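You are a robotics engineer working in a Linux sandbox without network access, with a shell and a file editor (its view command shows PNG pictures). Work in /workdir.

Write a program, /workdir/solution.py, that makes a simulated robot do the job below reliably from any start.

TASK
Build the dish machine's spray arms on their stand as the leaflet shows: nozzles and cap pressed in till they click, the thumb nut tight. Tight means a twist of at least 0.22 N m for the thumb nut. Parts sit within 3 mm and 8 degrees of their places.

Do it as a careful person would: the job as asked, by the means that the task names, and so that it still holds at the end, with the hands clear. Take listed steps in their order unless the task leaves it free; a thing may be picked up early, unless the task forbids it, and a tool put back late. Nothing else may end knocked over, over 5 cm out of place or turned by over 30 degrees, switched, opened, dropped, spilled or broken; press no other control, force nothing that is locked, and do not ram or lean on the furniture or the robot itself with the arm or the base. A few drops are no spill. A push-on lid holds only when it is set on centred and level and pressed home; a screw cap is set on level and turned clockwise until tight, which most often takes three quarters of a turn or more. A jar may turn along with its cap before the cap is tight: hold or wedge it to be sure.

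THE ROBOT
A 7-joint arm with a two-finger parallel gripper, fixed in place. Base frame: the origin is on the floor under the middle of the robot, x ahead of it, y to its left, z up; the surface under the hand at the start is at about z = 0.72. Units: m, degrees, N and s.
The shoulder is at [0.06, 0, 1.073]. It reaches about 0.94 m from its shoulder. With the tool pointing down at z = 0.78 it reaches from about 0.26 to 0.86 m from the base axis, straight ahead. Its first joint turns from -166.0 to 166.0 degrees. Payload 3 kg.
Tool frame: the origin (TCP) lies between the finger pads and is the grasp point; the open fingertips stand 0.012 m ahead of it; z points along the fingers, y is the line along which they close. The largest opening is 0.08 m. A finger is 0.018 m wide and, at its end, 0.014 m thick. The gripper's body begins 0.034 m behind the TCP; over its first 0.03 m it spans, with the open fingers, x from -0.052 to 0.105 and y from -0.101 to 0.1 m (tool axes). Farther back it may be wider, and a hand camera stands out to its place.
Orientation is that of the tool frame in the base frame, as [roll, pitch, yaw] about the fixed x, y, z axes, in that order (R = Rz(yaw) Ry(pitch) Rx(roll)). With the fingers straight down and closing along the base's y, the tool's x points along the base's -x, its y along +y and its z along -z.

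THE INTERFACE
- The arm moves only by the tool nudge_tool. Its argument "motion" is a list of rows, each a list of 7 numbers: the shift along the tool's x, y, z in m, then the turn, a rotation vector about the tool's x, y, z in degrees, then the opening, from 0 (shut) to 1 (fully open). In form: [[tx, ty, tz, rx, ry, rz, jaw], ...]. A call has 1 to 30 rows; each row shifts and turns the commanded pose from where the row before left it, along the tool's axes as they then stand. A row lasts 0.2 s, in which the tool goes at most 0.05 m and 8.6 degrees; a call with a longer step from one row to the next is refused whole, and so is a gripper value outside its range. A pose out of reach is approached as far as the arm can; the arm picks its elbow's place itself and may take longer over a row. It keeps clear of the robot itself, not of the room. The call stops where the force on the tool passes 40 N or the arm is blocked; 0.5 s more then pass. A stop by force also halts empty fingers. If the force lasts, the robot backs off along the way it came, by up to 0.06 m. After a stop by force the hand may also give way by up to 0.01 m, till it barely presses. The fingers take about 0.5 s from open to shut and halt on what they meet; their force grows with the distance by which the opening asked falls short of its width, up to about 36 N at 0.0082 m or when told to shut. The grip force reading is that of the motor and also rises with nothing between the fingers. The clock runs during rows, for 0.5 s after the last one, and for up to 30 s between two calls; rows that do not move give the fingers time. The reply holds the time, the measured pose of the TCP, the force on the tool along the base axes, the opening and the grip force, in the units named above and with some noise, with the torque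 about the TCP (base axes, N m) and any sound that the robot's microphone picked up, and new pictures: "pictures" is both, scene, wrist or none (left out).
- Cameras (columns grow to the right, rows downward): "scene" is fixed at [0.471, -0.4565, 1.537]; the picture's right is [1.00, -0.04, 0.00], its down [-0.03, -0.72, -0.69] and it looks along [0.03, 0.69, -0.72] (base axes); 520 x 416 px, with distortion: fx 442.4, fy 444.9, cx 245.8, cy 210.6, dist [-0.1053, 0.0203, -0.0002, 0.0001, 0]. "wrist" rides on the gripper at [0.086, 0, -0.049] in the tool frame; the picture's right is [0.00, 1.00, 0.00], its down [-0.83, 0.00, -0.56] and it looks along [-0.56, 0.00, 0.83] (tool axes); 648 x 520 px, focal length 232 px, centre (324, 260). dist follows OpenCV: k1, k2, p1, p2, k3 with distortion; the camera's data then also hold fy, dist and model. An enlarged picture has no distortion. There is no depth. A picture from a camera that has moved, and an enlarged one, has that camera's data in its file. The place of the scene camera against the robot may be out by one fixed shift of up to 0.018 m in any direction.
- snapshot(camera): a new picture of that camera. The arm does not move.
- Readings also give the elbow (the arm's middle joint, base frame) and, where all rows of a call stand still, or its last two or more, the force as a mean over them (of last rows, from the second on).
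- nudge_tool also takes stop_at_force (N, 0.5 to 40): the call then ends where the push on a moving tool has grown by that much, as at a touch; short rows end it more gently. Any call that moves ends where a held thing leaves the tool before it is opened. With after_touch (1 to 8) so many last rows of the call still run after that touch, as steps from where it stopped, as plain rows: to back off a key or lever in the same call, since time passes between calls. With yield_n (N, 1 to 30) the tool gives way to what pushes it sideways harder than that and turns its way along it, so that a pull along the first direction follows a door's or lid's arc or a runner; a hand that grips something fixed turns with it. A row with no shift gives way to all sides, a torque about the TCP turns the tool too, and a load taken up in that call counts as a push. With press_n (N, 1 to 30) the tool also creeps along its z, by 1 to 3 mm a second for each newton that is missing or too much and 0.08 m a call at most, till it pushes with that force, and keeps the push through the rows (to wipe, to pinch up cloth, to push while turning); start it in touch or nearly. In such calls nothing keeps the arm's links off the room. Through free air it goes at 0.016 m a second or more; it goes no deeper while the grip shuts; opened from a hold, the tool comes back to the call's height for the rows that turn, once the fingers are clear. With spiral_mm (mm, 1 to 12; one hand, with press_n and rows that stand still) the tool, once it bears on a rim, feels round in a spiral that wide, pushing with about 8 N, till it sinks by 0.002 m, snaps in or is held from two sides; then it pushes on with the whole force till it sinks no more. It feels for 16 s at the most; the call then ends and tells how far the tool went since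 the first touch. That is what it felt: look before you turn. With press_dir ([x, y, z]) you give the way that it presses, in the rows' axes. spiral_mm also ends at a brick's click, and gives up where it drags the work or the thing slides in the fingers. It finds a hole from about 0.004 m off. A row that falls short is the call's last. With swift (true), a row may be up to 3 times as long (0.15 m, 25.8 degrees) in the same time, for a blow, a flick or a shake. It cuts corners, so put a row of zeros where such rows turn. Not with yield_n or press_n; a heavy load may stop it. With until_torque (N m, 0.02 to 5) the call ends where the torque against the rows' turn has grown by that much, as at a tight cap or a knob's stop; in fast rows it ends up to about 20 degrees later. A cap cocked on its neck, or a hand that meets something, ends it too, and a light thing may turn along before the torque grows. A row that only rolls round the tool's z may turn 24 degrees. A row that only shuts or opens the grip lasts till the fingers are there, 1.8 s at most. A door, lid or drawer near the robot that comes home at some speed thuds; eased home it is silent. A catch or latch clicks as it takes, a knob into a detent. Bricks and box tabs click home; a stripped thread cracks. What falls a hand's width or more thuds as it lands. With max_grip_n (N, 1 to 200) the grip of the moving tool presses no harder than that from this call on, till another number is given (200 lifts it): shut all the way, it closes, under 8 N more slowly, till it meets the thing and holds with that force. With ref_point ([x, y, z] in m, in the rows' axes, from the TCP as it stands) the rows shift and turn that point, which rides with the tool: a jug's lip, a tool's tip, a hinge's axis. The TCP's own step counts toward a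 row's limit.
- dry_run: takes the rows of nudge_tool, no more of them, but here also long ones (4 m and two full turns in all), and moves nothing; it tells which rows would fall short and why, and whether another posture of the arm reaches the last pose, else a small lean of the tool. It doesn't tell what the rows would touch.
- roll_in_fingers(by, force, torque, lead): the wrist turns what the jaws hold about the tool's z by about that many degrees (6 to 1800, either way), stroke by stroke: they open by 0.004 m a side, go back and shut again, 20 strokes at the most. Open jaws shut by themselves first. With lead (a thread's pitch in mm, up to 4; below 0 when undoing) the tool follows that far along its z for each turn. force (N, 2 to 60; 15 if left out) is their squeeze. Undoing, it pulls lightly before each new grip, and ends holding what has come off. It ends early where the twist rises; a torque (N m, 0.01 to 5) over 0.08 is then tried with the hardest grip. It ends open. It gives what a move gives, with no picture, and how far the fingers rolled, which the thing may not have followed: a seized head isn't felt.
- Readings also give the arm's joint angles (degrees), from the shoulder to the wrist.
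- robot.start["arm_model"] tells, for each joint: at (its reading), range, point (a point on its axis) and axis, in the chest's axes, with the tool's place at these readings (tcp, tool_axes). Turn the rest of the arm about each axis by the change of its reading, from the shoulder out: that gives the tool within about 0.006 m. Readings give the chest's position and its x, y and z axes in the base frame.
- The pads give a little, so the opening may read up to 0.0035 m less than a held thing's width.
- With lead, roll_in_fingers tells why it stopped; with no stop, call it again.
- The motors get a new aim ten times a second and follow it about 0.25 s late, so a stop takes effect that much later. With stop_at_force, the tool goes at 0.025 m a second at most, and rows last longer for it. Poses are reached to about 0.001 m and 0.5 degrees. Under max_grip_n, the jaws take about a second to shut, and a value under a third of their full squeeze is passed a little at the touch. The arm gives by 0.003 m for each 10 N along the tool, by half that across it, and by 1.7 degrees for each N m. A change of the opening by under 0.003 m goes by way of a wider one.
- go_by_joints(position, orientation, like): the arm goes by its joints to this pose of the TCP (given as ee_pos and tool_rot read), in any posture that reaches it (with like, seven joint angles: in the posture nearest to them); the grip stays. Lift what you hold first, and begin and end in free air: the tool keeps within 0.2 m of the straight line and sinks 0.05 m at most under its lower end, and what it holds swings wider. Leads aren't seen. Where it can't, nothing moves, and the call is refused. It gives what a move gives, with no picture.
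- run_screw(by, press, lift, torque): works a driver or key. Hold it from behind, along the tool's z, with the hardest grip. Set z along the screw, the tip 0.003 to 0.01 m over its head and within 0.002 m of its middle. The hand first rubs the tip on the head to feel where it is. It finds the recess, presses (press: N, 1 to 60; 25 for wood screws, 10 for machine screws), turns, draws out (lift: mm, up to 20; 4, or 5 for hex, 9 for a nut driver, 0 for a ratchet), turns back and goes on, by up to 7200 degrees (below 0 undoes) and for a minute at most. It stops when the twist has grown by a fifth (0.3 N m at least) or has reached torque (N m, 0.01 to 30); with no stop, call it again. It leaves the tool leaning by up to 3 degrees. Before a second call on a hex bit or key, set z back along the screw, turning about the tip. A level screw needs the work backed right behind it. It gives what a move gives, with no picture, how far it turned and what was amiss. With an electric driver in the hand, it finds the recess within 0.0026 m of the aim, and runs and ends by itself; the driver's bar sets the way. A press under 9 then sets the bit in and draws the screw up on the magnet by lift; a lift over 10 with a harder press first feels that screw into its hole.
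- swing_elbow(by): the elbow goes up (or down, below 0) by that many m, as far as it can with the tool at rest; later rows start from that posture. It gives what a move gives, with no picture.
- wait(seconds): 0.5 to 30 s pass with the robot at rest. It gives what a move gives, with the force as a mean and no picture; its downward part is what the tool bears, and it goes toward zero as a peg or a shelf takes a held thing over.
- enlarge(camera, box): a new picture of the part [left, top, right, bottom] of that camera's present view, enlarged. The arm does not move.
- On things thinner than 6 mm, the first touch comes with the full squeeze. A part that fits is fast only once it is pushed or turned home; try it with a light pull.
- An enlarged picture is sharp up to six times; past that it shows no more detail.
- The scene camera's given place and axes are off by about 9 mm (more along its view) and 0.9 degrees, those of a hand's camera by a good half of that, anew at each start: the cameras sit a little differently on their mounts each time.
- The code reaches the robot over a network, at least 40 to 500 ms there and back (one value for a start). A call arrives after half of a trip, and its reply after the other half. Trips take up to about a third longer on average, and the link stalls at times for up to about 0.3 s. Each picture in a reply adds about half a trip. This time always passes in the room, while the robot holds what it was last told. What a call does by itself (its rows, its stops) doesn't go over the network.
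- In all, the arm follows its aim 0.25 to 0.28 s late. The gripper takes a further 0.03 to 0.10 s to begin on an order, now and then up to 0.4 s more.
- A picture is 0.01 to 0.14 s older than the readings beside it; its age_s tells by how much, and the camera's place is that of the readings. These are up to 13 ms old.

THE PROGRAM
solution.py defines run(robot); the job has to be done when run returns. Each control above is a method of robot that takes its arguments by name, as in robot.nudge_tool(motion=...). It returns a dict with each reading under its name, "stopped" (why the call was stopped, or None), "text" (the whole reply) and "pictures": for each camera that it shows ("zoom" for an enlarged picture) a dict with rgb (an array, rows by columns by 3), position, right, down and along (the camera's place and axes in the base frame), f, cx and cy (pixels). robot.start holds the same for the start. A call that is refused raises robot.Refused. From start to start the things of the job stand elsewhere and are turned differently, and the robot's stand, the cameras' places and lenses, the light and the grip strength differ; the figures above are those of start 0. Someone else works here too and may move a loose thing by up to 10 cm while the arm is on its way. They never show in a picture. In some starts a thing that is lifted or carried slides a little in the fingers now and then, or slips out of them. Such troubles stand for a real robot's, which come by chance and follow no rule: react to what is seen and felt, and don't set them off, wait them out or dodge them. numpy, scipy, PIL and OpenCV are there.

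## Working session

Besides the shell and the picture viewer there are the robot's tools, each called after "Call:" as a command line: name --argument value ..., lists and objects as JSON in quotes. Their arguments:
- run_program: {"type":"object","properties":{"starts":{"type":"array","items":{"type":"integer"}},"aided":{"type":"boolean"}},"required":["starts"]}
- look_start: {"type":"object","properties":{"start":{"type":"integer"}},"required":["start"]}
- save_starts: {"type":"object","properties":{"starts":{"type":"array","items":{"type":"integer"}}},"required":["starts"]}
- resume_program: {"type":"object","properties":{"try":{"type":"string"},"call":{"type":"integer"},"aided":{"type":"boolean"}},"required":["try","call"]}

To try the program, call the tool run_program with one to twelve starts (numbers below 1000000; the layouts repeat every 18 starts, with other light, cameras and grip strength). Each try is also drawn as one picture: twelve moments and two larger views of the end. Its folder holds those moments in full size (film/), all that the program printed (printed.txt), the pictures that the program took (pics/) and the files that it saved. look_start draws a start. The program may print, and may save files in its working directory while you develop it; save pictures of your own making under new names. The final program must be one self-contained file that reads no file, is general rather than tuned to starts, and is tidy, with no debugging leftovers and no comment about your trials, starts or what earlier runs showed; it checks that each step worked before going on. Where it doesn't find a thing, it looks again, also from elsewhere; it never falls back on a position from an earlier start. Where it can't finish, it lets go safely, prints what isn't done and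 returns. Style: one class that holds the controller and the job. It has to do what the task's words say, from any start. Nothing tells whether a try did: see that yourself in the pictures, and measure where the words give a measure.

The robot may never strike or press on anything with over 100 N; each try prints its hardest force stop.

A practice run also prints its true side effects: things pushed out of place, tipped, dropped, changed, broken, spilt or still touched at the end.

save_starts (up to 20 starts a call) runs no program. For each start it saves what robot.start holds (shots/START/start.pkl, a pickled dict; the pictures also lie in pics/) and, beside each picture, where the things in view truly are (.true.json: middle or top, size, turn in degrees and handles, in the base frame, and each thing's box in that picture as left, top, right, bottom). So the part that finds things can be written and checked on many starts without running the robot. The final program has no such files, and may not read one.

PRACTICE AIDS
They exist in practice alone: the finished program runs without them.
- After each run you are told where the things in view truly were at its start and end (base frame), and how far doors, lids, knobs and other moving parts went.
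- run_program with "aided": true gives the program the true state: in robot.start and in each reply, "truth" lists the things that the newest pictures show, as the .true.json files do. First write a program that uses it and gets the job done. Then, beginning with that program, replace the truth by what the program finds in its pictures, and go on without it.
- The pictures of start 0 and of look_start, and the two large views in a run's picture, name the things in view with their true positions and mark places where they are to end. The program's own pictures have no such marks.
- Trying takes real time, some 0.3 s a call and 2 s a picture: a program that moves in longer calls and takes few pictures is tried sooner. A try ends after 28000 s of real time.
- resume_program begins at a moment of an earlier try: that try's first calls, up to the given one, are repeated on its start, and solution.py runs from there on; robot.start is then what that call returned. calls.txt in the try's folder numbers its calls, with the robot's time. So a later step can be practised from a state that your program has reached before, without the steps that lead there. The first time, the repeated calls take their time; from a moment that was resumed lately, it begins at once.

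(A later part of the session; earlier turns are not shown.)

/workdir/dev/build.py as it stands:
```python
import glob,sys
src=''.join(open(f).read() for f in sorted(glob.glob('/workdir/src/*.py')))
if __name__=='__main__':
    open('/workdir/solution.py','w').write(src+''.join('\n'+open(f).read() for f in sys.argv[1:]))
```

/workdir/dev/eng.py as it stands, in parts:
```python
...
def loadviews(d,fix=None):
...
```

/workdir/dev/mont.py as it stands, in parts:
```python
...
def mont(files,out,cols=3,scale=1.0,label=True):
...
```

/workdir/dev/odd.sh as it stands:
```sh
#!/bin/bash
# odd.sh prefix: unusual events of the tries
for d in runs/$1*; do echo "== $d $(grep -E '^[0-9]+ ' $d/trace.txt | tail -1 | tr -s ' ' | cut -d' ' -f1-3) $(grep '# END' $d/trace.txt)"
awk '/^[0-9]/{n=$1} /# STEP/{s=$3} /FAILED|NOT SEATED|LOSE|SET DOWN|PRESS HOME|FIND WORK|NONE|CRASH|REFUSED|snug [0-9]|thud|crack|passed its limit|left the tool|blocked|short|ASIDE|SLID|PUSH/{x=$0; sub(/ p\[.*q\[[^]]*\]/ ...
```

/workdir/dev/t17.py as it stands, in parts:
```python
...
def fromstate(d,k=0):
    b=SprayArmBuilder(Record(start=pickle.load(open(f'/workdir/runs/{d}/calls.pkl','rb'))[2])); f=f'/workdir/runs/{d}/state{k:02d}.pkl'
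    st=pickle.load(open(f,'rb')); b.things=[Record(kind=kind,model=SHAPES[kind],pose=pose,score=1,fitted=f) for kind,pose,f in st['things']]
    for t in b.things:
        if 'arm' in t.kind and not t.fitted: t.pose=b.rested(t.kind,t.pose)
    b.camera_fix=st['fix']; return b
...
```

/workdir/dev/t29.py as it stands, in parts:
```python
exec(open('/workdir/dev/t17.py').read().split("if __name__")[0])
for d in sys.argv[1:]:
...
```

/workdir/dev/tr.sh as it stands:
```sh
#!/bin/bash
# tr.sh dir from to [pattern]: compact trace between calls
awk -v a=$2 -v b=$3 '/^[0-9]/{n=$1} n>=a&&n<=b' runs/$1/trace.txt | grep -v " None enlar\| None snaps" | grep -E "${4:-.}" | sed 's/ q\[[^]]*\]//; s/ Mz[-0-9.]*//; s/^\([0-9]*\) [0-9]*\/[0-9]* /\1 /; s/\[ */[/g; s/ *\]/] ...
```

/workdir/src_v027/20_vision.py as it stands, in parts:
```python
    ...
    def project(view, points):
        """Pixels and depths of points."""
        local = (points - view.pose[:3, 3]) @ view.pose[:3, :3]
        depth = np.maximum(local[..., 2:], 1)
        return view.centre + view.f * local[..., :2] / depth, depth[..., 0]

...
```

```bash
cd /workdir; bash dev/odd.sh 033 8; bash dev/tr.sh 033_start138 52 112 | cut -c1-170
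```

```text
== runs/033_start107 499 1174/133 773.1    # END 20 fitted 284 MB
s1 c57  # LOSE hub [536.3 451. 751. ]
s14 c399  # snug 0.433
== runs/033_start109 492 1185/138 755.1    # END 20 fitted 281 MB
s14 c390  # snug 0.450
== runs/033_start111 510 1227/135 793.0    # END 20 fitted 281 MB
s14 c404  # snug 0.383
== runs/033_start112 547 1322/146 808.3    # END 20 fitted 284 MB
s1 c82  # plan ASIDE cap 0.9s cost 1.0 grip 0.0 risk 0.0 open 14 tilt 0 lift -1 [320.9 619.3 735. ]
s1 c86  # plan ASIDE cap 0.7s cost 0.2 grip 0.0 risk 0.0 open 14 tilt 0 lift -1 [321.4 619. 735. ]
s1 c90  # SET DOWN True
s12 c300 300 695/126 472.1 go_by travel<line_up LIKE[ 55 23 0 113 0 44 11] STOPPED:the held thing left the tool; the commanded pose is now 
s12 c300  # TRAVEL FAILED [410.4 502.9 903.7]
s12 c300  # LOSE rinse arm [188.1 619.4 760.1]
s14 c444  # snug 0.440
== runs/033_start113 369 843/196 640.8    # END 8 fitted 283 MB
s1 c60  # LOSE hub [208.1 618.5 728. ]
s8 c218 218 571/103 384.5 go_by travel<line_up STOPPED:the held thing left the tool; the commanded pose is now the measured o
s8 c218  # TRAVEL FAILED [307.7 489.7 814.2]
s8 c218  # LOSE wash nozzle [341.5 471.9 892.3]
== runs/033_start121 491 1362/137 880.5    # END 20 fitted 282 MB
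s14 c387  # snug 0.450
== runs/033_start126 541 1413/149 865.8    # END 20 fitted 281 MB
s1 c73  # plan ASIDE cap 0.7s cost 0.3 grip 0.0 risk 0.0 open 14 tilt 0 lift -1 [313.4 462.1 735. ]
s1 c77  # plan ASIDE cap 0.7s cost 0.2 grip 0.0 risk 0.0 open 14 tilt 0 lift -1 [313.8 461.8 735. ]
s1 c81  # SET DOWN True
s8 c208  # SET DOWN True
s8 c232  # PRESS HOME
s14 c427  # snug 0.447
s18 c497  # SET DOWN True
== runs/033_start138 307 1035/408 728.0    # END 1 fitted 282 MB
s1 c62 62 349/84 126.8 go_by travel<line_up HEARD:thud STOPPED:the held thing left the tool; the commanded pose is now the measured o
s1 c62  # TRAVEL FAILED [ 497.8 -116. 950. ]
s1 c62  # LOSE hub [ 496.9 -116.8 884.7]
s1 c63 63 350/84 127.8 go_by travel<look LIKE[-13 -14 0 147 0 47 32] STOPPED:the held thing left the tool; the commanded pose is now the 
s1 c63  # TRAVEL FAILED [475.5 -95.4 990.5]
s1 c156  # LOSE hub [-171.3 -370.9 743.8]
52 111.3 let_go<put p[496. -172.1 849.8] r[179.7 0.9 73.7] F[0.1 0. 0.8] w52.0
 # refit seated thrust ring 0.82 at [496.2 -170.9 740.9] d [0.2 0.1 1.1] [0.3 -0. 0.3] tilt 0
 # STEP 1 hub call 53
 # plan hub 0.3s cost 2.7 grip 0.0 risk 1.8 open 14 tilt 0 lift 9.0 [559.5 152.1 794.]
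54 113.2 travel<approach p[496.4 -172.5 874.8] r[179.7 0.9 73.7] F[0. -0.1 -0.6] w52.0
55 115.7 go_by travel<approach p[559.5 151.8 843.6] r[-179.8 -0.1 169.6] F[0.4 0.1 0.5] w52.0
56 117.0 travel<approach p[559.5 151.9 843.6] r[-179.9 -0.1 169.5] F[0.2 -0.4 0.1] w52.0
 # refit examine hub 0.75 at [559.7 152.1 762.5] d [0. -0. 0.] [-0. 0. -0.] tilt 0
 # plan hub 0.3s cost 2.0 grip 0.0 risk 1.8 open 14 tilt 0 lift 9.0 [559.7 152.1 794.]
58 119.4 fetch p[559.8 152.8 821.2] r[-179.9 -0.1 169.5] F[0.5 -0.8 0.3] w38.0
59 121.6 lower<fetch p[560.2 151.7 793.4] r[-179.9 -0.1 169.5] F[0.2 0.2 1.] w38.0
60 122.8 fetch p[560. 151.7 793.3] r[-179.9 -0.1 169.5] F[-0.5 0.5 0.5] w23.5
61 124.2 fetch p[560.3 152.5 818.6] r[-179.9 -0.1 169.5] F[-0.7 -0.5 -0.3] w23.1
62 126.8 go_by travel<line_up p[497.2 -116.5 950.] r[-179.7 0. 178.6] F[0.3 0.2 0.1] w0.0 HEARD:thud STOPPED:the held thing left the tool; the commanded pose is now the m
 # TRAVEL FAILED [497.8 -116. 950.]
 # LOSE hub [496.9 -116.8 884.7]
63 127.8 go_by travel<look p[497.2 -116.4 950.] r[-179.7 0. 178.6] F[0.7 0.8 -0.2] w0.0 LIKE[-13 -14 0 147 0 47 32] STOPPED:the held thing left the tool; the commanded po
 # TRAVEL FAILED [475.5 -95.4 990.5]
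64 130.2 go_by travel<look p[481.6 -90.9 990.6] r[179.9 0.2 120.2] F[-0.6 -0.8 0.4] w0.0
65 131.6 travel<look p[481.7 -90.8 990.5] r[179.9 0.2 120.3] F[-0.3 0.3 -0.2] w0.0
69 136.2 go_by travel<look p[470.8 -132.1 990.5] r[179.8 -0.1 -150.] F[-0.3 0.6 -0.1] w0.0
70 137.6 travel<look p[470.9 -131.9 990.6] r[179.8 -0.1 -150.1] F[0. 1. -0.1] w0.0
 # refit search spacer 0.79 at [581. 73.7 737.4] d [-0.3 -0.2 0.2] [0.5 0.2 0.5] tilt 14
 # refit search cap 0.83 at [494.8 134.8 736.5] d [0.1 -0. 0.] [-0.4 0.1 1.3] tilt 0
 # refit search wash nozzle 0.71 at [390.2 -253.9 732.] d [-0.3 -0.3 -0.] [-2. 0.8 -0.4] tilt 2
 # refit search wash nozzle 0.79 at [283.2 -396. 732.] d [-0.2 0.1 -0.] [0.2 0. -0.7] tilt 180
 # refit search wash nozzle 0.68 at [377.5 -307.8 732.] d [-0.2 -0.4 0.] [-1.5 0.6 0.] tilt 2
 # refit search rinse nozzle 0.79 at [580.1 -228. 732.3] d [-0.1 -0.2 0.3] [-0.6 -1.5 0.3] tilt 2
74 157.8 go_by travel<look p[427. -222.4 990.7] r[-179.8 0.1 105.] F[-0.8 -0.3 0.5] w0.0
75 159.1 travel<look p[427.2 -223.3 990.6] r[-179.9 -0.1 105.] F[-0.3 -0.2 -0.2] w0.0
79 163.7 go_by travel<look p[406. -260.3 990.9] r[-180. 0.2 -165.1] F[1.1 -0.4 0.9] w0.0
80 165.1 travel<look p[406. -260.3 990.8] r[-180. 0.2 -165.2] F[-0.2 0. 1.] w0.0
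 # refit search wash nozzle 0.70 at [390.4 -253.5 732.5] d [0.1 0.5 0.5] [-0.4 0.5 2.] tilt 1
 # refit search wash nozzle 0.79 at [283.2 -396.1 732.] d [0. -0.1 -0.] [0.6 -0.3 -0.4] tilt 179
 # refit search wash nozzle 0.74 at [247.8 -281.9 732.] d [0.1 -0.1 0.] [-0.9 1.2 -0.4] tilt 2
 # refit search wash nozzle 0.74 at [377.7 -307.3 732.4] d [0.2 0.5 0.4] [-0.2 0.3 1.6] tilt 0
 # refit search corner nozzle 0.78 at [254.8 -417.8 732.] d [-0.4 -0.8 0.] [-1.6 1.5 -0.1] tilt 2
 # refit search corner nozzle 0.75 at [604.8 -418.5 732.5] d [-0.1 0.1 0.5] [-0.4 0.1 1.3] tilt 0
 # refit search rinse nozzle 0.76 at [576.7 -496.7 732.] d [0.3 -0. -0.] [-0. -0.2 0.8] tilt 0
 # refit search rinse nozzle 0.75 at [605.9 -362.1 732.6] d [-0.1 0.1 0.6] [-0. -0.4 0.7] tilt 0
 # refit search rinse nozzle 0.79 at [580.2 -227.8 732.7] d [0. 0.1 0.7] [-0.6 -1.5 0.4] tilt 2
84 185.3 go_by travel<look p[424. 42.6 990.5] r[-179.9 0. 150.3] F[-0.8 -0.2 0.3] w0.0
85 186.7 travel<look p[424.1 42.5 990.5] r[-179.9 0.1 150.2] F[0.4 -0.7 0.2] w0.0
89 190.9 go_by travel<look p[428.9 5.6 990.5] r[179.9 0.1 -135.1] F[0. -0.1 0.2] w0.0
90 192.3 travel<look p[428.9 5.5 990.5] r[180. 0.1 -135.2] F[-0.3 0.5 -0.8] w0.0
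 # refit search spacer 0.82 at [580.8 74. 737.4] d [-0.1 0.3 0.4] [0.4 -0.5 -0.1] tilt 14
 # refit search collar 0.82 at [265. 137.5 724.9] d [-0.2 0. -0.1] [0.9 0.1 2.4] tilt 1
 # refit search thumb nut 0.74 at [333.6 145.5 735.9] d [-0.1 0.3 -0.1] [1.2 -0.4 -1.6] tilt 1
 # refit search cap 0.83 at [494.4 134.8 736.9] d [-0.4 0. 0.4] [-0.2 0.3 2.6] tilt 0
 # refit search wash nozzle 0.71 at [390.1 -253.6 732.] d [-0.2 -0.2 0.] [-0.7 0.2 -0.7] tilt 1
94 213.3 go_by travel<look p[419.7 -502. 990.4] r[180. -0.3 90.1] F[0.5 -0.2 -0.4] w0.0
95 214.7 travel<look p[420. -501.7 990.5] r[-180. -0.3 90.2] F[-0.2 -0.6 0.9] w0.0
99 218.8 go_by travel<look p[390.5 -524. 990.3] r[-179.9 -0.1 164.9] F[0.1 -0.4 0.] w0.0
100 220.1 travel<look p[390.6 -524. 990.3] r[-179.9 -0.1 164.8] F[-0.2 0.2 0.] w0.0
 # refit search wash nozzle 0.71 at [306.2 -554.7 732.5] d [-0.1 0.2 0.5] [-0.6 0.3 3.4] tilt 1
 # refit search wash nozzle 0.70 at [377.7 -307.1 732.] d [0. 0.2 0.] [1.3 -0.7 1.] tilt 2
 # refit search wash nozzle 0.67 at [378.3 -571.6 732.3] d [-0.1 0.3 0.3] [-0. 0.1 0.3] tilt 0
 # refit search corner nozzle 0.77 at [254.6 -417.3 731.8] d [-0.1 0.6 -0.2] [-0.5 1.6 0.3] tilt 2
 # refit search corner nozzle 0.78 at [604.7 -418.4 732.2] d [-0.1 0. 0.2] [-0.1 -0.9 0.4] tilt 1
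 # refit search rinse nozzle 0.78 at [576.2 -496.6 732.5] d [-0.6 0.1 0.5] [-0.1 -1.3 0.5] tilt 1
 # refit search rinse nozzle 0.75 at [606. -361.9 732.] d [0.1 0.2 -0.] [-0.2 -0.1 0.5] tilt 0
 # refit search rinse nozzle 0.73 at [578.1 -600.3 732.5] d [-0.3 0.2 0.5] [-0. -0.5 0.5] tilt 1
104 237.1 go_by travel<look p[434.5 306.6 990.8] r[-179.8 0. 179.8] F[0.4 0.5 0.9] w0.0
105 238.5 travel<look p[435. 306.2 990.7] r[-179.8 0. 179.8] F[-0.5 -0.4 -0.2] w0.0
109 242.8 go_by travel<look p[457.7 277.4 990.6] r[179.8 -0.1 -105.1] F[0.4 -0.5 0.3] w0.0
110 244.1 travel<look p[457.7 277.8 990.7] r[179.8 -0.1 -105.] F[-0.6 0. 0.7] w0.0
```

View /workdir/runs/033_start138/film.png

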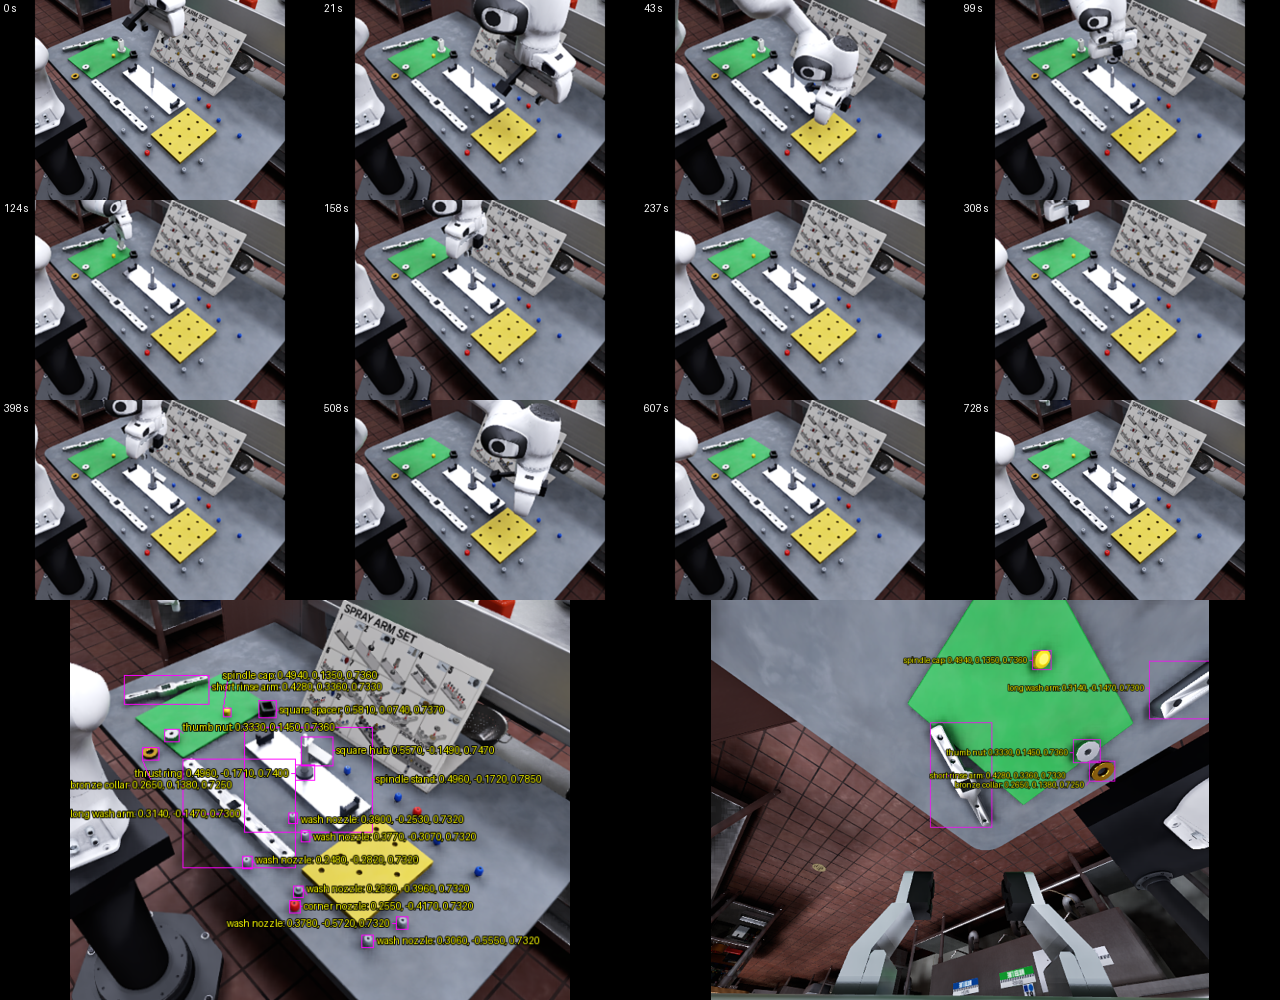

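```bash
cd /workdir && cat dev/eng.py; cat dev/mont.py; ls runs/033_start138/pics | sed -n '20,45p' | tr '\n' ' '; echo; bash dev/tr.sh 033_start113 200 232 | grep -v "refit search" | cut -c1-170;  ls runs/033_start113/pics | awk -F_ '$1>=218 && $1<250' | tr '\n' ' '
```

```text
import sys,pickle,time,json,glob,os; sys.path.insert(0,'/workdir/dev')
from build import src
open('/workdir/tmp/sol_%d.py'%(os.getpid()%8),'w').write(src)
exec(compile(src,'/workdir/tmp/sol_%d.py'%(os.getpid()%8),'exec'))
from mont import mont
np.set_printoptions(precision=2,suppress=True,linewidth=200)
def draw(v,model,pose,view,crop=True,size=430,im=None):
    pts,px,n,d=v.edges(model,pose,view)
    im=view.rgb[...,::-1].copy(); lo=np.zeros(2,int); hi=view.size
    if crop: lo=np.clip(px.min(0)-12,0,view.size-20).astype(int); hi=np.clip(px.max(0)+12,20,view.size).astype(int)
    s=size/max(hi-lo); im=cv2.resize(im[lo[1]:hi[1],lo[0]:hi[0]],None,fx=s,fy=s,interpolation=cv2.INTER_CUBIC)
    for p in (px-lo+.5)*s-.5: cv2.circle(im,tuple(np.rint(np.clip(p,-1e4,1e4)*8).astype(int)),7,(255,0,255),-1,cv2.LINE_AA,3)
    return im
def shot(i): return pickle.load(open(f'/workdir/shots/{i}/start.pkl','rb'))
NAMES={'spindle stand':'stand','square hub':'hub','long wash arm':'wash arm','square spacer':'spacer','short rinse arm':'rinse arm','bronze collar':'collar','spindle cap':'cap'}
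def truth(i):
    out={}
    for f in glob.glob(f'/workdir/shots/{i%18}/pics/*.true.json'):
        d=json.load(open(f))
        for t in (d if isinstance(d,list) else d['things']): out[tuple(t['centre'])]=Record(kind=NAMES.get(t['name'],t['name']),c=np.array(t['centre'])*1000,yaw=t['yaw'],tilt=t['tilt'])
    return list(out.values())
def calls(d):
    f=open(f'/workdir/runs/{d}/calls.pkl','rb'); out=[]
    while 1:
        try: out.append(pickle.load(f))
        except Exception: return out
def loadviews(d,fix=None):
    C=calls(d); cur=[None]
    rb=Record(start=C[0][2],snapshot=lambda **k:{'pictures':{'wrist':cur[0]}}); b=SprayArmBuilder(rb); V=[]
    if fix is not None: b.camera_fix=fix
    for i,(n,k,r) in enumerate(C[1:],1):
        if isinstance(r,str): continue
        if 'ee_pos' in r: b.note(r)
        for c,p in r['pictures'].items():
            if k.get('camera')=='wrist': cur[0]=p; V.append(b.picture()); V[-1].call=i; V[-1].tool=b.tool; V[-1].truth=r.get('truth'); V[-1].width=b.width
    return b,V,C
import cv2,numpy as np,sys
def mont(files,out,cols=3,scale=1.0,label=True):
    ims=[cv2.imread(f) if isinstance(f,str) else f for f in files]
    h=max(i.shape[0] for i in ims); w=max(i.shape[1] for i in ims)
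    rows=(len(ims)+cols-1)//cols
    can=np.zeros((rows*h,cols*w,3),np.uint8)
    for k,i in enumerate(ims):
        can[k//cols*h:k//cols*h+i.shape[0],k%cols*w:k%cols*w+i.shape[1]]=i
        if label and isinstance(files[k],str): cv2.putText(can,files[k].split('/')[-1][:-4],(k%cols*w+5,k//cols*h+int(18/scale)),0,.6/scale,(0,255,255),max(1,int(1.5/scale)))
    if scale!=1: can=cv2.resize(can,None,fx=scale,fy=scale,interpolation=cv2.INTER_AREA)
    cv2.imwrite(out,can)
if __name__=='__main__':
    mont(sys.argv[3:],'/workdir/tmp/m.png',int(sys.argv[1]),float(sys.argv[2]))
014_zoom.png 017_wrist.json 017_wrist.png 018_zoom.json 018_zoom.png 019_zoom.json 019_zoom.png 021_zoom.json 021_zoom.png 025_wrist.json 025_wrist.png 026_zoom.json 026_zoom.png 027_zoom.json 027_zoom.png 028_zoom.json 028_zoom.png 032_zoom.json 032_zoom.png 036_zoom.json 036_zoom.png 040_zoom.json 040_zoom.png 044_zoom.json 044_zoom.png 055_zoom.json 
200 357.4 travel<line_up p[494.7 307.5 813.3] r[179.9 0.1 -44.3] F[-0.1 0. 0.] w17.8
 # held wash nozzle 0.74 d [0.2 -0.2 -0.2] [0.1 -0. -0.]
 # refit measure_base wash arm 0.87 at [401. 399.5 764.9] d [-0.4 0.1 0.2] [-0. -0. 0.2] tilt 0
 # aim [495.1 308.7 786.7] lift 0.8
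203 359.8 insert<put p[493.5 308.2 801.8] r[179.9 0.1 -44.3] F[0.1 -0.1 0.4] w17.8
204 360.8 go_by insert<put p[494.9 308.6 798.4] r[179.9 0.1 -44.3] F[0. 0.7 0.2] w17.8
205 363.6 press<insert p[495.2 308.6 787.2] r[-180. 0. -44.3] F[-3.7 -2.1 11.9] w17.8 HEARD:snap
 # insert wash nozzle OK True [0.1 -0.1 0.5] [-3.7 -2.1 11.9]
206 365.1 let_go<put p[495. 308.4 787.2] r[-180. 0.1 -44.3] F[1.5 -0.7 3.1] w17.8
207 367.0 let_go<put p[494.9 307.9 787.2] r[180. 0.1 -43.8] F[0.3 -0.1 0.4] w26.6
208 368.6 let_go<put p[494.4 307.4 817.1] r[180. 0.1 -43.8] F[-0.4 0. 0.6] w26.6
 # refit seated wash nozzle 0.83 at [494.2 308.8 777.8] d [-0.5 -0.5 0.1] [0.2 -0.3 -0.6] tilt 0
 # STEP 8 wash nozzle call 209
 # plan wash nozzle 0.4s cost 0.7 grip 0.0 risk 0.0 open 14 tilt 0 lift 0 [595.9 -37.7 742.5]
210 371.0 travel<approach p[495. 307.7 839.3] r[180. 0.1 -43.8] F[-0.4 0.4 0.1] w32.7
211 373.1 go_by travel<approach p[595.2 -38.3 791.9] r[-179.9 0. -53.2] F[0.1 0.4 0.5] w32.7
212 374.4 travel<approach p[595.4 -37.7 792.3] r[-179.9 -0.1 -53.1] F[0.5 -0.6 -0.8] w32.7
 # refit examine wash nozzle 0.74 at [595.9 -37.3 732.] d [-0.2 0.3 0.] [0. -0. -0.3] tilt 0
 # plan wash nozzle 0.5s cost 0.2 grip 0.0 risk 0.0 open 14 tilt 0 lift 0 [595.9 -37.3 742.5]
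214 377.0 fetch p[596.1 -37. 771.5] r[-179.9 -0.1 -49.] F[0.1 0. -0.7] w32.7
215 379.1 lower<fetch p[596.1 -37.5 742.6] r[-179.9 -0.1 -49.] F[1.2 -0.5 -0.1] w32.7
216 380.2 fetch p[596.1 -37.5 742.6] r[-179.9 -0.1 -49.] F[-0.7 -0.4 -0.2] w17.7
217 381.6 fetch p[596.8 -37.5 767.6] r[-179.9 -0.1 -49.] F[0.5 0.1 0.1] w17.7
218 384.5 go_by travel<line_up p[341.8 472. 914.9] r[179.7 -0.3 -2.] F[-4.1 1.9 0.6] w0.0 STOPPED:the held thing left the tool; the commanded pose is now the measured o
 # TRAVEL FAILED [307.7 489.7 814.2]
 # LOSE wash nozzle [341.5 471.9 892.3]
219 389.4 go_by travel<look p[312.4 464. 990.7] r[180. 0.2 -165.] F[0.4 0.2 0.6] w0.0
220 390.8 travel<look p[312.4 463.8 990.2] r[180. 0.2 -164.9] F[0.9 -0.1 -0.1] w0.0
224 394.8 go_by travel<look p[341.7 441.7 990.6] r[179.9 0.1 -90.1] F[0.5 -0.3 1.2] w0.0
225 396.1 travel<look p[341.6 441.7 990.6] r[180. 0.1 -90.2] F[0.2 0.4 -0.7] w0.0
229 404.7 go_by travel<look p[230.5 499.2 990.9] r[-179.8 0.1 -150.] F[0.3 -0.8 -0.4] w0.0
230 406.0 travel<look p[230.7 499. 990.8] r[-179.8 0. -150.] F[-0.2 -0.8 0.6] w0.0
221_zoom.json 221_zoom.png 225_zoom.json 225_zoom.png 233_zoom.json 233_zoom.png 234_zoom.json 234_zoom.png 241_zoom.json 241_zoom.png 245_zoom.json 245_zoom.png 
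```

```bash
cd /workdir && cat > dev/t30.py <<'E'
# crops of all views around a point, from call a to b
exec(open('/workdir/dev/t17.py').read().split("if __name__")[0])
d=sys.argv[1]; k=int(sys.argv[2]); a,z=int(sys.argv[3]),int(sys.argv[4]); P=np.array(eval(sys.argv[5]),float); R=float(sys.argv[6])
fix=pickle.load(open(f'runs/{d}/state{k:02d}.pkl','rb'))['fix']
b,V,C=loadviews(d,fix); ims=[]
for v in V:
    if a<=v.call<=z:
        px,dep=b.project(v,P[None]); px=px[0]; r=R*v.f/dep[0]
        if dep[0]>0 and (px>10).all() and (px<v.size-10).all() and v.f/dep[0]>1.0:
            im=cv2.getRectSubPix(v.rgb[...,::-1].copy(),(int(2*r),int(2*r)),tuple(map(float,px))); im=cv2.resize(im,(300,300),interpolation=cv2.INTER_CUBIC)
            cv2.putText(im,'%d %.1f'%(v.call,v.f/dep[0]),(3,15),0,.5,(0,255,255)); ims.append(im)
mont(ims[:12],sys.argv[7],4)
E
python3 dev/t30.py 033_start138 1 62 310 557,-149,747 65 tmp/a.png; python3 dev/t30.py 033_start113 8 218 400 565,309,730 55 tmp/b.png
```

```text
(no output)
```

View /workdir/tmp/a.png

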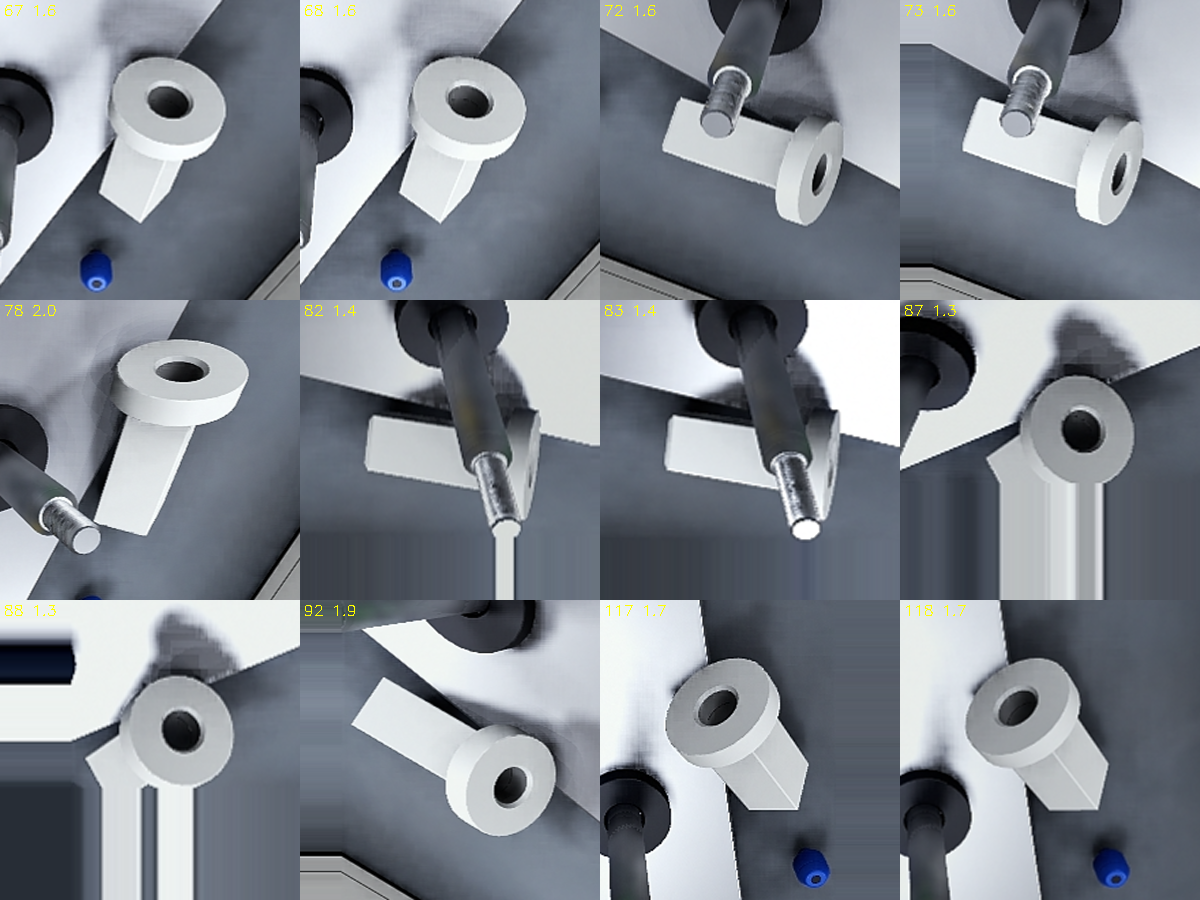

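View /workdir/tmp/b.png

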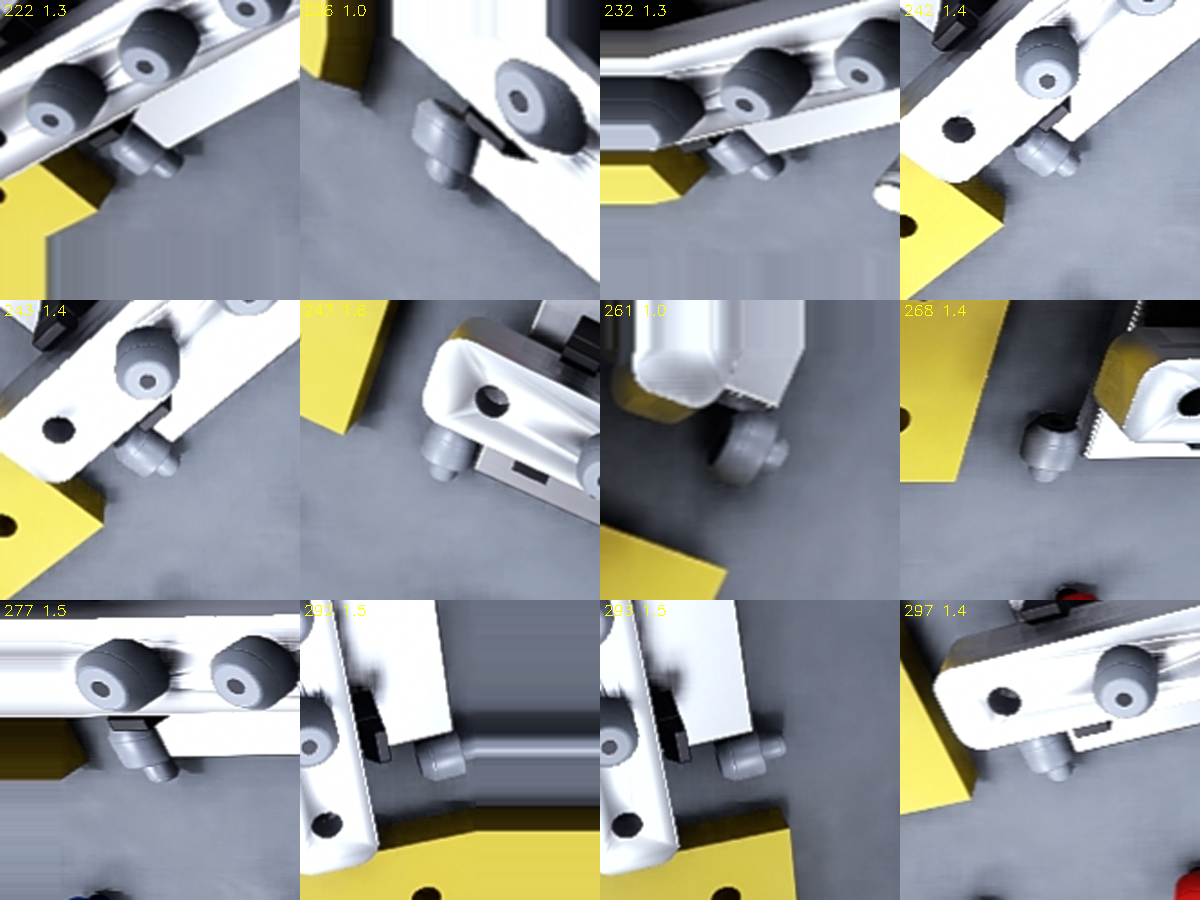

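```bash
cd /workdir && cat src/20_vision.py src/01_shapes.py
```

```text
    # ---- Pictures and model fitting ----

    @staticmethod
    def view(picture):
        """A picture with its camera's pose, its edge tensor and its colour classes."""
        given = shift(*np.asarray(picture["position"]) * 1000)
        axes = np.array([picture["right"], picture["down"], picture["along"]]).T
        given[:3, :3] = Rotation.from_matrix(axes).as_matrix()
        rgb = np.ascontiguousarray(picture["rgb"], np.uint8)
        f, centre = picture["f"], np.array([picture["cx"], picture["cy"]]) - 0.5
        if "dist" in picture:
            lens = np.array([[f, 0, centre[0]], [0, picture["fy"], centre[1]], [0, 0, 1]])
            plain = np.array([[f, 0, centre[0]], [0, f, centre[1]], [0, 0, 1]])
            rgb = cv2.undistort(rgb, lens, np.array(picture["dist"], float), None, plain)
        level = cv2.GaussianBlur(np.log(rgb.astype(np.float32) + 40), (0, 0), 0.8)
        gx, gy = (cv2.Scharr(level, cv2.CV_32F, *d, scale=1 / 32) for d in ((1, 0), (0, 1)))
        tensor = np.dstack([(a * b) @ np.full(3, 1 / 3, np.float32)
                            for a, b in ((gx, gx), (gx, gy), (gy, gy))])
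        tensor = np.int16(tensor * PACKING / np.sqrt(tensor[..., :1] + tensor[..., 2:] + 1e-12))
        hue, saturation, value = cv2.split(cv2.cvtColor(rgb, cv2.COLOR_RGB2HSV))
        vivid = (saturation > 90) & (value > 45)
        classes = {RED: vivid & ((hue < 8) | (hue > 168)) & (saturation > 120),
                   YELLOW: vivid & (hue >= 11) & (hue < 38),
                   GREEN: vivid & (hue >= 45) & (hue < 88),
                   BLUE: vivid & (hue >= 98) & (hue < 130) & (saturation > 150),
                   BROWN: (saturation > 55) & (value > 45) & (hue < 15)}
        colours = np.uint8(np.select(list(classes.values()), list(classes), PLAIN))
        return Record(rgb=rgb, f=f, centre=centre, given=given, tensor=tensor, colours=colours, maps={},
                      pose=given, size=np.array(rgb.shape[1::-1]), free=np.ones(rgb.shape[:2], bool))

    def picture(self, point=None, radius=None):
        """A picture of the hand camera, enlarged to a radius around a point if these are given."""
        if radius is None:
            view = self.view(self.robot.snapshot(camera="wrist")["pictures"]["wrist"])
        else:
            self.lens.pose = self.tool @ self.mount @ self.camera_fix
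            pixel, depth = self.project(self.lens, point)
            size = self.lens.size
            half = size * np.clip(self.lens.f * radius / depth / size[1], 1 / 12, 0.48)
            pixel = np.clip(pixel, half, size - half)
            box = np.r_[pixel - half, pixel + half].round(1).tolist()
            view = self.view(self.robot.enlarge(camera="wrist", box=box)["pictures"]["zoom"])
        view.given[:3, 3] = (self.tool @ self.mount)[:3, 3]
        view.pose = view.given @ self.camera_fix
        free = np.ones(view.free.shape, np.uint8)
        finger = (FINGER + (0, self.width / 2, 0)) * (1.1, 1, 1.1)
        for part in (finger, finger * (1, -1, 1), block((-18, 18), (-101, 101), (-60, -33), 200)):
            pixels = self.project(view, apply(self.tool, part))[0]
            cv2.fillConvexPoly(free, cv2.convexHull(np.int32(np.clip(pixels, -2e4, 2e4))), 0)
        view.free = free > 0
        return view

    def look(self, point, radius, away, side=None, floor=0):
        """Takes the camera to a distance from a point, if wished on one side (a heading) of it."""
        stances = grid(np.arange(0, 360, 15), [-30, -15, 0, 15, 30])
        sight = shift(*turn("y", -20)[:3, 2] * -away - CAMERA)
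        poses = np.array([shift(*point) @ pointing(*stance) @ sight for stance in stances])
        poses[:, 2, 3] = np.maximum(poses[:, 2, 3], floor)
        joints, cost = self.postures(poses)
        cost += self.seconds(self.joints, joints) + (stances[:, 1] / 15) ** 2
        if side is not None:
            cost += abs((stances[:, 0] - side + 180) % 360 - 180) / 8
        free = (k for k in np.argsort(cost) if cost[k] < np.inf and self.clearance(joints[k], 80, 25) >= 25)
        any(self.travel(poses[k], joints[k]) for k in islice(free, 3))
        return self.picture(point, radius)

    def hidden(self, points, eye, part):
        """Which of the points lie behind other things than a part, as seen from an eye."""
        steps = np.arange(2, min(norm(eye - points[0]), 250), 3)
        probes = points[:, None] + unit(eye - points)[:, None] * steps[:, None]
        return (self.gaps(probes.reshape(-1, 3), 1, ignore=(part,)).reshape(len(points), -1) < 0.1).any(1)

    def unhidden(self, view, thing, model):
        """A view less the spots where other things hide the edges of this one's model."""
        points, pixels, _, depths = self.edges(model, thing.pose, view)
        free, seen = np.uint8(view.free), np.flatnonzero(self.lookup(view.free, pixels))
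        for k in seen[self.hidden(points[seen], view.pose[:3, 3], thing)] if len(seen) else ():
            cv2.circle(free, tuple(map(int, pixels[k])), int(1 + 1.8 * view.f / depths[k]), 0, -1)
        return Record(**{**vars(view), "free": free > 0})

    @staticmethod
    def project(view, points):
        """Pixels and depths of points."""
        local = (points - view.pose[:3, 3]) @ view.pose[:3, :3]
        depth = np.maximum(local[..., 2:], 1)
        return view.centre + view.f * local[..., :2] / depth, depth[..., 0]

    @staticmethod
    def ground(view, pixels, height):
        """The points at a height that pixels show."""
        rays = np.insert((pixels - view.centre) / view.f, 2, 1, -1) @ view.pose[:3, :3].T
        return view.pose[:3, 3] + rays * (height - view.pose[2, 3]) / np.minimum(rays[..., 2:], -0.05)

    def sharpest(self, views, point, count):
        """The views that show a point in the finest detail, each from a place of its own."""
        def detail(view):
            pixels, depth = self.project(view, point + grid([-10, 10], [-10, 10], [0]))
            return view.f / depth[0] * self.lookup(view.free, pixels).mean() ** 2

        kept = []
        for view in sorted(filter(detail, views), key=detail, reverse=True):
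            if all(norm(view.pose[:3, 3] - other.pose[:3, 3]) > 10 for other in kept):
                kept.append(view)
        return kept[:2] + [view for view in kept[2:count] if detail(view) > 0.5 * detail(kept[0])]

    def coverage(self, model, pose, views):
        """The share of a model that lies within at least one of the views."""
        points = apply(pose, model.points)
        return np.any([self.lookup(view.free, self.project(view, points)[0]) for view in views], 0).mean()

    @staticmethod
    def lookup(image, pixels):
        """An image's values at pixels, zero outside it."""
        u, v = np.moveaxis(np.rint(pixels).astype(int), -1, 0)
        inside = (u > 1) & (v > 1) & (u < image.shape[1] - 2) & (v < image.shape[0] - 2)
        return image[v * inside, u * inside] * inside

    @staticmethod
    def strength(tensor, nx, ny):
        """How surely an edge with this normal is there, from 0 to 1, by a packed edge tensor."""
        packed = np.moveaxis(tensor, -1, 0).astype(np.float32, order="C") / PACKING
        xx, xy, yy = packed * (packed[0] + packed[2])
        across = np.maximum(xx * nx * nx + 2 * xy * nx * ny + yy * ny * ny, 0)
        excess = np.maximum(np.sqrt(across) - 1.5 * np.sqrt(np.maximum(xx + yy - across, 0)) - 0.002, 0)
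        return excess / (excess + 0.012)

    @staticmethod
    def visible(model, eye, fineness):
        """Which of a model's edge samples show from a point in its frame."""
        away = eye - model.middle
        key = (*np.rint(unit(away) * fineness).astype(int), int(fineness * model.size / norm(away) / 2))
        if key not in model.outlines:
            rays = unit(eye - model.points)
            left, right = (model.left * rays).sum(1) > 0, (model.right * rays).sum(1) > 0
            index = np.flatnonzero((left ^ right) | (model.sharp & left & right))
            starts = model.points[index] + 0.15 * (model.left[index] + model.right[index])
            steps = np.geomspace(0.8, 0.6 * model.size, 14)
            probes = starts[:, None] + rays[index, None] * steps[:, None]
            gaps = distance(model.solids, probes.reshape(-1, 3)).reshape(len(index), -1)
            model.outlines[key] = index[gaps.min(1) > -0.1]
        return model.outlines[key]

    def edges(self, model, pose, view, most=600):
        """A model's visible edge samples: points, their pixels, normals in the picture, depths."""
        eye = view.pose[:3, 3] - pose[:3, 3]
        spin = heading(eye @ pose[:3, :3])
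        pose = pose @ turn("z", spin - spin % model.period if model.period else spin)
        index = self.visible(model, eye @ pose[:3, :3], 40 if most > 100 else 8)
        if len(index) > most:
            index = index[np.linspace(0, len(index) - 1, most).astype(int)]
        points = apply(pose, model.points[index])
        pixels, depth = self.project(view, points)
        ahead = self.project(view, points + 0.1 * model.tangents[index] @ pose[:3, :3].T)[0]
        return points, pixels, unit(ahead - pixels)[:, ::-1] * (1, -1), depth

    def match(self, model, pose, view, reach):
        """For each edge sample in sight, the best edge of the picture within reach (mm) of it."""
        points, pixels, normals, depth = self.edges(model, pose, view)
        seen = self.lookup(view.free, pixels)
        if seen.sum() < 8:
            return None
        points, pixels, normals, depth = points[seen], pixels[seen], normals[seen], depth[seen]
        scale = view.f / depth
        span = np.maximum(reach * scale, 1.3)
        half = int(min(span.max(), 60)) + 2
        steps = np.arange(-half, half + 1)
        spots = (pixels[:, None] + normals[:, None] * steps[:, None]).astype(np.float32)
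        tensor = cv2.remap(view.tensor, spots, None, cv2.INTER_LINEAR)
        s = self.strength(tensor, normals[:, :1], normals[:, 1:])
        before, here, after = s[:, :-2], s[:, 1:-1], s[:, 2:]
        offset = steps[1:-1] + np.clip((after - before) / (4 * here - 2 * (before + after) + 1e-6), -0.5, 0.5)
        worth = here * (here >= before) * (here > after) * np.exp(-(offset / span[:, None]) ** 2)
        best = np.arange(len(points)), worth.argmax(1)
        slope = np.c_[normals, -(normals * (pixels - view.centre)).sum(1) / view.f] @ view.pose[:3, :3].T
        return Record(points=points, slope=slope, gap=offset[best] / scale, worth=worth[best],
                      scale=scale, span=span / scale)

    def fit(self, model, pose, views, reaches=REACHES, prior=None):
        """Moves a model onto the pictures' edges; returns its score and pose.

        prior is (pose, axes, spreads): how far, in these axes, it may shift and turn from that pose.
        """
        home, axes, spreads = prior or (pose, np.eye(3), (6, 6, 6, 20, 20, 20))
        spring = np.kron(np.eye(2), axes.T) / np.array(spreads, float)[:, None]
        for reach in reaches:
            found = [m for m in (self.match(model, pose, view, reach) for view in views) if m]
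            if not found:
                return 0.0, pose
            points, slope, gap, worth, scale, span = (
                np.concatenate([vars(m)[name] for m in found]) for name in vars(found[0]))
            middle = apply(pose, model.middle)
            rows = np.c_[slope, np.radians(np.cross(points - middle, slope))]
            drift = np.r_[middle - apply(home, model.middle), to_vector(pose @ inv(home))[3:]]
            step = np.zeros(6)
            for _ in range(4):
                weight = worth / (1 + ((gap - rows @ step) / (0.4 * span)) ** 2) / (0.1 + 2 / scale ** 2)
                step = np.linalg.solve(rows.T * weight @ rows + spring.T @ spring,
                                       rows.T * weight @ gap - spring.T @ spring @ drift)
            pose = shift(*middle) @ to_pose(step) @ shift(*-middle) @ pose
        return self.score(model, pose, views), pose

    def score(self, model, pose, views):
        """How well the pictures bear a model out at a pose, by edges and colour, from 0 to 1."""
        total = count = 0
        for view in views:
            found = self.match(model, pose, view, 0.5)
            if found:
                pixels = self.project(view, apply(pose, model.body))[0]
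                seen = self.lookup(view.free, pixels)
                share = np.mean(self.lookup(view.colours, pixels[seen]) == model.colour) if seen.any() else 1
                total += found.worth.sum() * min(1, share / (0.6 if model.colour == PLAIN else 0.25))
                count += len(found.worth)
        return total / max(count, 40)

    def edge_images(self, view):
        """How surely an edge is at each pixel, for eight directions."""
        return [np.uint8(self.strength(view.tensor, *np.float32((np.cos(a), np.sin(a)))) * 255)
                for a in np.arange(8) * np.pi / 8]

    def edge_maps(self, view, radius):
        """The strongest edges within radius pixels of each pixel; the maps last used are kept."""
        entry = next((e for e in self.maps if e.tensor is view.tensor and e.radius == radius), None)
        if not entry:
            disc = cv2.getStructuringElement(cv2.MORPH_ELLIPSE, (2 * radius + 1,) * 2)
            entry = Record(tensor=view.tensor, radius=radius, maps=np.array(
                [cv2.GaussianBlur(cv2.dilate(m, disc), (0, 0), radius / 2 + 1e-3) for m in self.edge_images(view)]))
        self.maps = [entry] + [e for e in self.maps if e is not entry][:11]
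        return entry.maps

    def scan(self, model, pose, offsets, views, tolerance):
        """The edge score of a model at a pose shifted by each of the offsets."""
        total, count = np.zeros(len(offsets)), np.zeros(len(offsets))
        middle = offsets.mean(0)
        pose, offsets = shift(*middle) @ pose, offsets - middle
        for view in views:
            points, _, normals, depth = self.edges(model, pose, view, 64)
            maps = self.edge_maps(view, int(np.ceil(1.5 ** np.rint(
                np.log(tolerance * view.f / max(depth.mean(), 60)) / np.log(1.5)) - 0.6)))
            way = np.rint(np.arctan2(normals[:, 1], normals[:, 0]) * 8 / np.pi).astype(int) % 8
            a = np.float32((points - view.pose[:3, 3]) @ view.pose[:3, :3]).T[:, None, :]
            b = np.float32(offsets @ view.pose[:3, :3]).T[:, :, None]
            zoom = np.float32(view.f) / np.maximum(a[2] + b[2], 1)
            u, v = (((a[i] + b[i]) * zoom + np.float32(view.centre[i] + 0.5)).astype(np.int32) for i in (0, 1))
            inside = (u >= 0) & (v >= 0) & (u < view.size[0]) & (v < view.size[1])
            flat = (v * int(view.size[0]) + u) * inside
            inside &= view.free.ravel()[flat]
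            total += (maps.ravel()[flat + way * view.free.size] * inside).sum(1)
            count += inside.sum(1)
        return total / 255 / np.maximum(count, 55)

def nozzle(stem, body, top, colour):
    return shape([solid(circle(stem), [(0, -1.2), 1.5, 9]),
                  solid(circle(body), [9, 19.4, (24, top - body)]),
                  solid(circle(2.4), [23.9, 24], hollow=True)], 1.3, colour)


def spray_arm(length, width, height, holes, bore):
    boss = [(30, width), (22, 22), (-22, 22), (-30, width),
            (-30, -width), (-22, -22), (22, -22), (30, -width)]
    return shape([solid(rectangle(length, width, 8), [0, height]), solid(boss, [0, height]),
                  solid(rectangle(12.4, 12.4), [0, height], hollow=True)]
                 + [solid(circle(bore), [0, height], shift(x), True) for x in holes], 3, period=180)


def washer(radius, colour):
    bore = solid(circle(8.3), [(0, 1.2), 1.2, 8.8, (10, 1.2)], hollow=True)
    return shape([solid(circle(radius), [0, 10]), bore], 2.2, colour)


def cradle(x):
    horn = [(16.2, 35), (24, 35), (24, 45.5), (20, 45.5), (16.2, 40)]
    return [solid(rectangle(6, 24), [15, 35], shift(x))] + [
        solid(horn, [-6, 6], shift(x) @ turn("z", a) @ turn("x", 90)) for a in (90, -90)]


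TABLE = 720.0
HIGH = TABLE + 320
UP = np.array([0.0, 0.0, 1.0])
REACHES = (2.4, 1.6, 1.1, 0.7, 0.5, 0.35)
WIDE_REACHES = (6, 4, 3, 2, 1.4, 1, 0.7)
LOOSE = (4, 4, 0.7, 6, 6, 12)
LEVEL = (4, 4, 0.005, 0.005, 0.005, 3)
GRIPPED = (1.5, 1.5, 1.5, 0.5, 3, 0.5)
PACKING = 40000
SEEN = 0.3
HOVER = 50
DETOUR = 50
GIVE = np.array([0.15, 0.15, 0.4])
PITCH = 1.5
TIGHT = 0.22
NUT_HOME = 104
WASH_HOLES = (-52, 52, -91, 91, -130, 130)
CORNER_HOLES = (-169, 169)
RINSE_HOLES = (-55, 55, -100, 100)
RACK_HOLES = grid([-78, -26, 26, 78], [-52, 0, 52], [16])
SHAPES = {
    "robot": shape([solid(rectangle(165, 180), [-40, 0], shift(-60, 45)),
                    solid(circle(85), [0, 140, (250, 45), (410, 45)])], 30),
    "rack": shape([solid(rectangle(105, 80), [0, 16])]
                  + [solid(circle(5.4), [0, 16], shift(x, y), True) for x, y, _ in RACK_HOLES],
                  6, YELLOW, 180),
    "mat": shape([solid(rectangle(144.5, 110), [0, 8])], 6, GREEN, 180),
    "leaflet": shape([solid(rectangle(210, 1), [0, 297], shift(0, 0, 5) @ turn("x", -30))], 8, period=360),
    "stand": shape([solid(rectangle(170, 50), [4, 15]), solid(circle(8), [15, 100.5, (104.5, -2.2)]),
                    solid(circle(4.9), [104.5, 128.5, (131, -0.9)]), *cradle(-150), *cradle(150)],
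                   3, period=180),
    "spindle tip": shape([solid(circle(4.9), [108, 128.5, (131, -0.9)])], 1),
    "thrust ring": washer(21.6, PLAIN),
    "hub": shape([solid(circle(23), [0, 10]), solid(rectangle(12, 12), [10, 66, (69, -1.65)]),
                  solid(circle(8.3), [0, 69], hollow=True)], 2.2, period=90),
    "wash arm": spray_arm(188, 15, 20, WASH_HOLES + CORNER_HOLES, 5.05),
    "wash nozzle": nozzle(4.85, 9.45, 6.35, PLAIN),
    "corner nozzle": nozzle(4.85, 9.45, 6.35, RED),
    "spacer": shape([solid(rectangle(17.6, 17.6, 3.4), [0, 24]),
                     solid(rectangle(12.5, 12.5), [0, 24], hollow=True)], 2.2, period=90),
    "rinse arm": spray_arm(118, 11, 16, RINSE_HOLES, 4.3),
    "collar": washer(18.6, YELLOW),
    "thumb nut": shape([solid(circle(17.8, 12), [5.4, 16], turn("z", 15)), solid(circle(11), [0, 5.4]),
                        solid(circle(5.25), [0, 16], hollow=True)], 2, period=30),
    "rinse nozzle": nozzle(3.87, 7.95, 4.65, BLUE),
    "cap": shape([solid(circle(9.5), [(0, -0.5), 0.5, 13, (17, -3.4)]),
                  solid(circle(5.1), [0, 8], hollow=True)], 1.3, YELLOW),
}
NOZZLES = ("wash nozzle", "corner nozzle", "rinse nozzle")
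REVERSIBLE = ("thrust ring", "spacer", "collar")
SMALL_PARTS = Counter({"thrust ring": 1, "hub": 1, "spacer": 1, "collar": 1, "thumb nut": 1, "cap": 1,
                       "wash nozzle": 6, "corner nozzle": 2, "rinse nozzle": 4})
```

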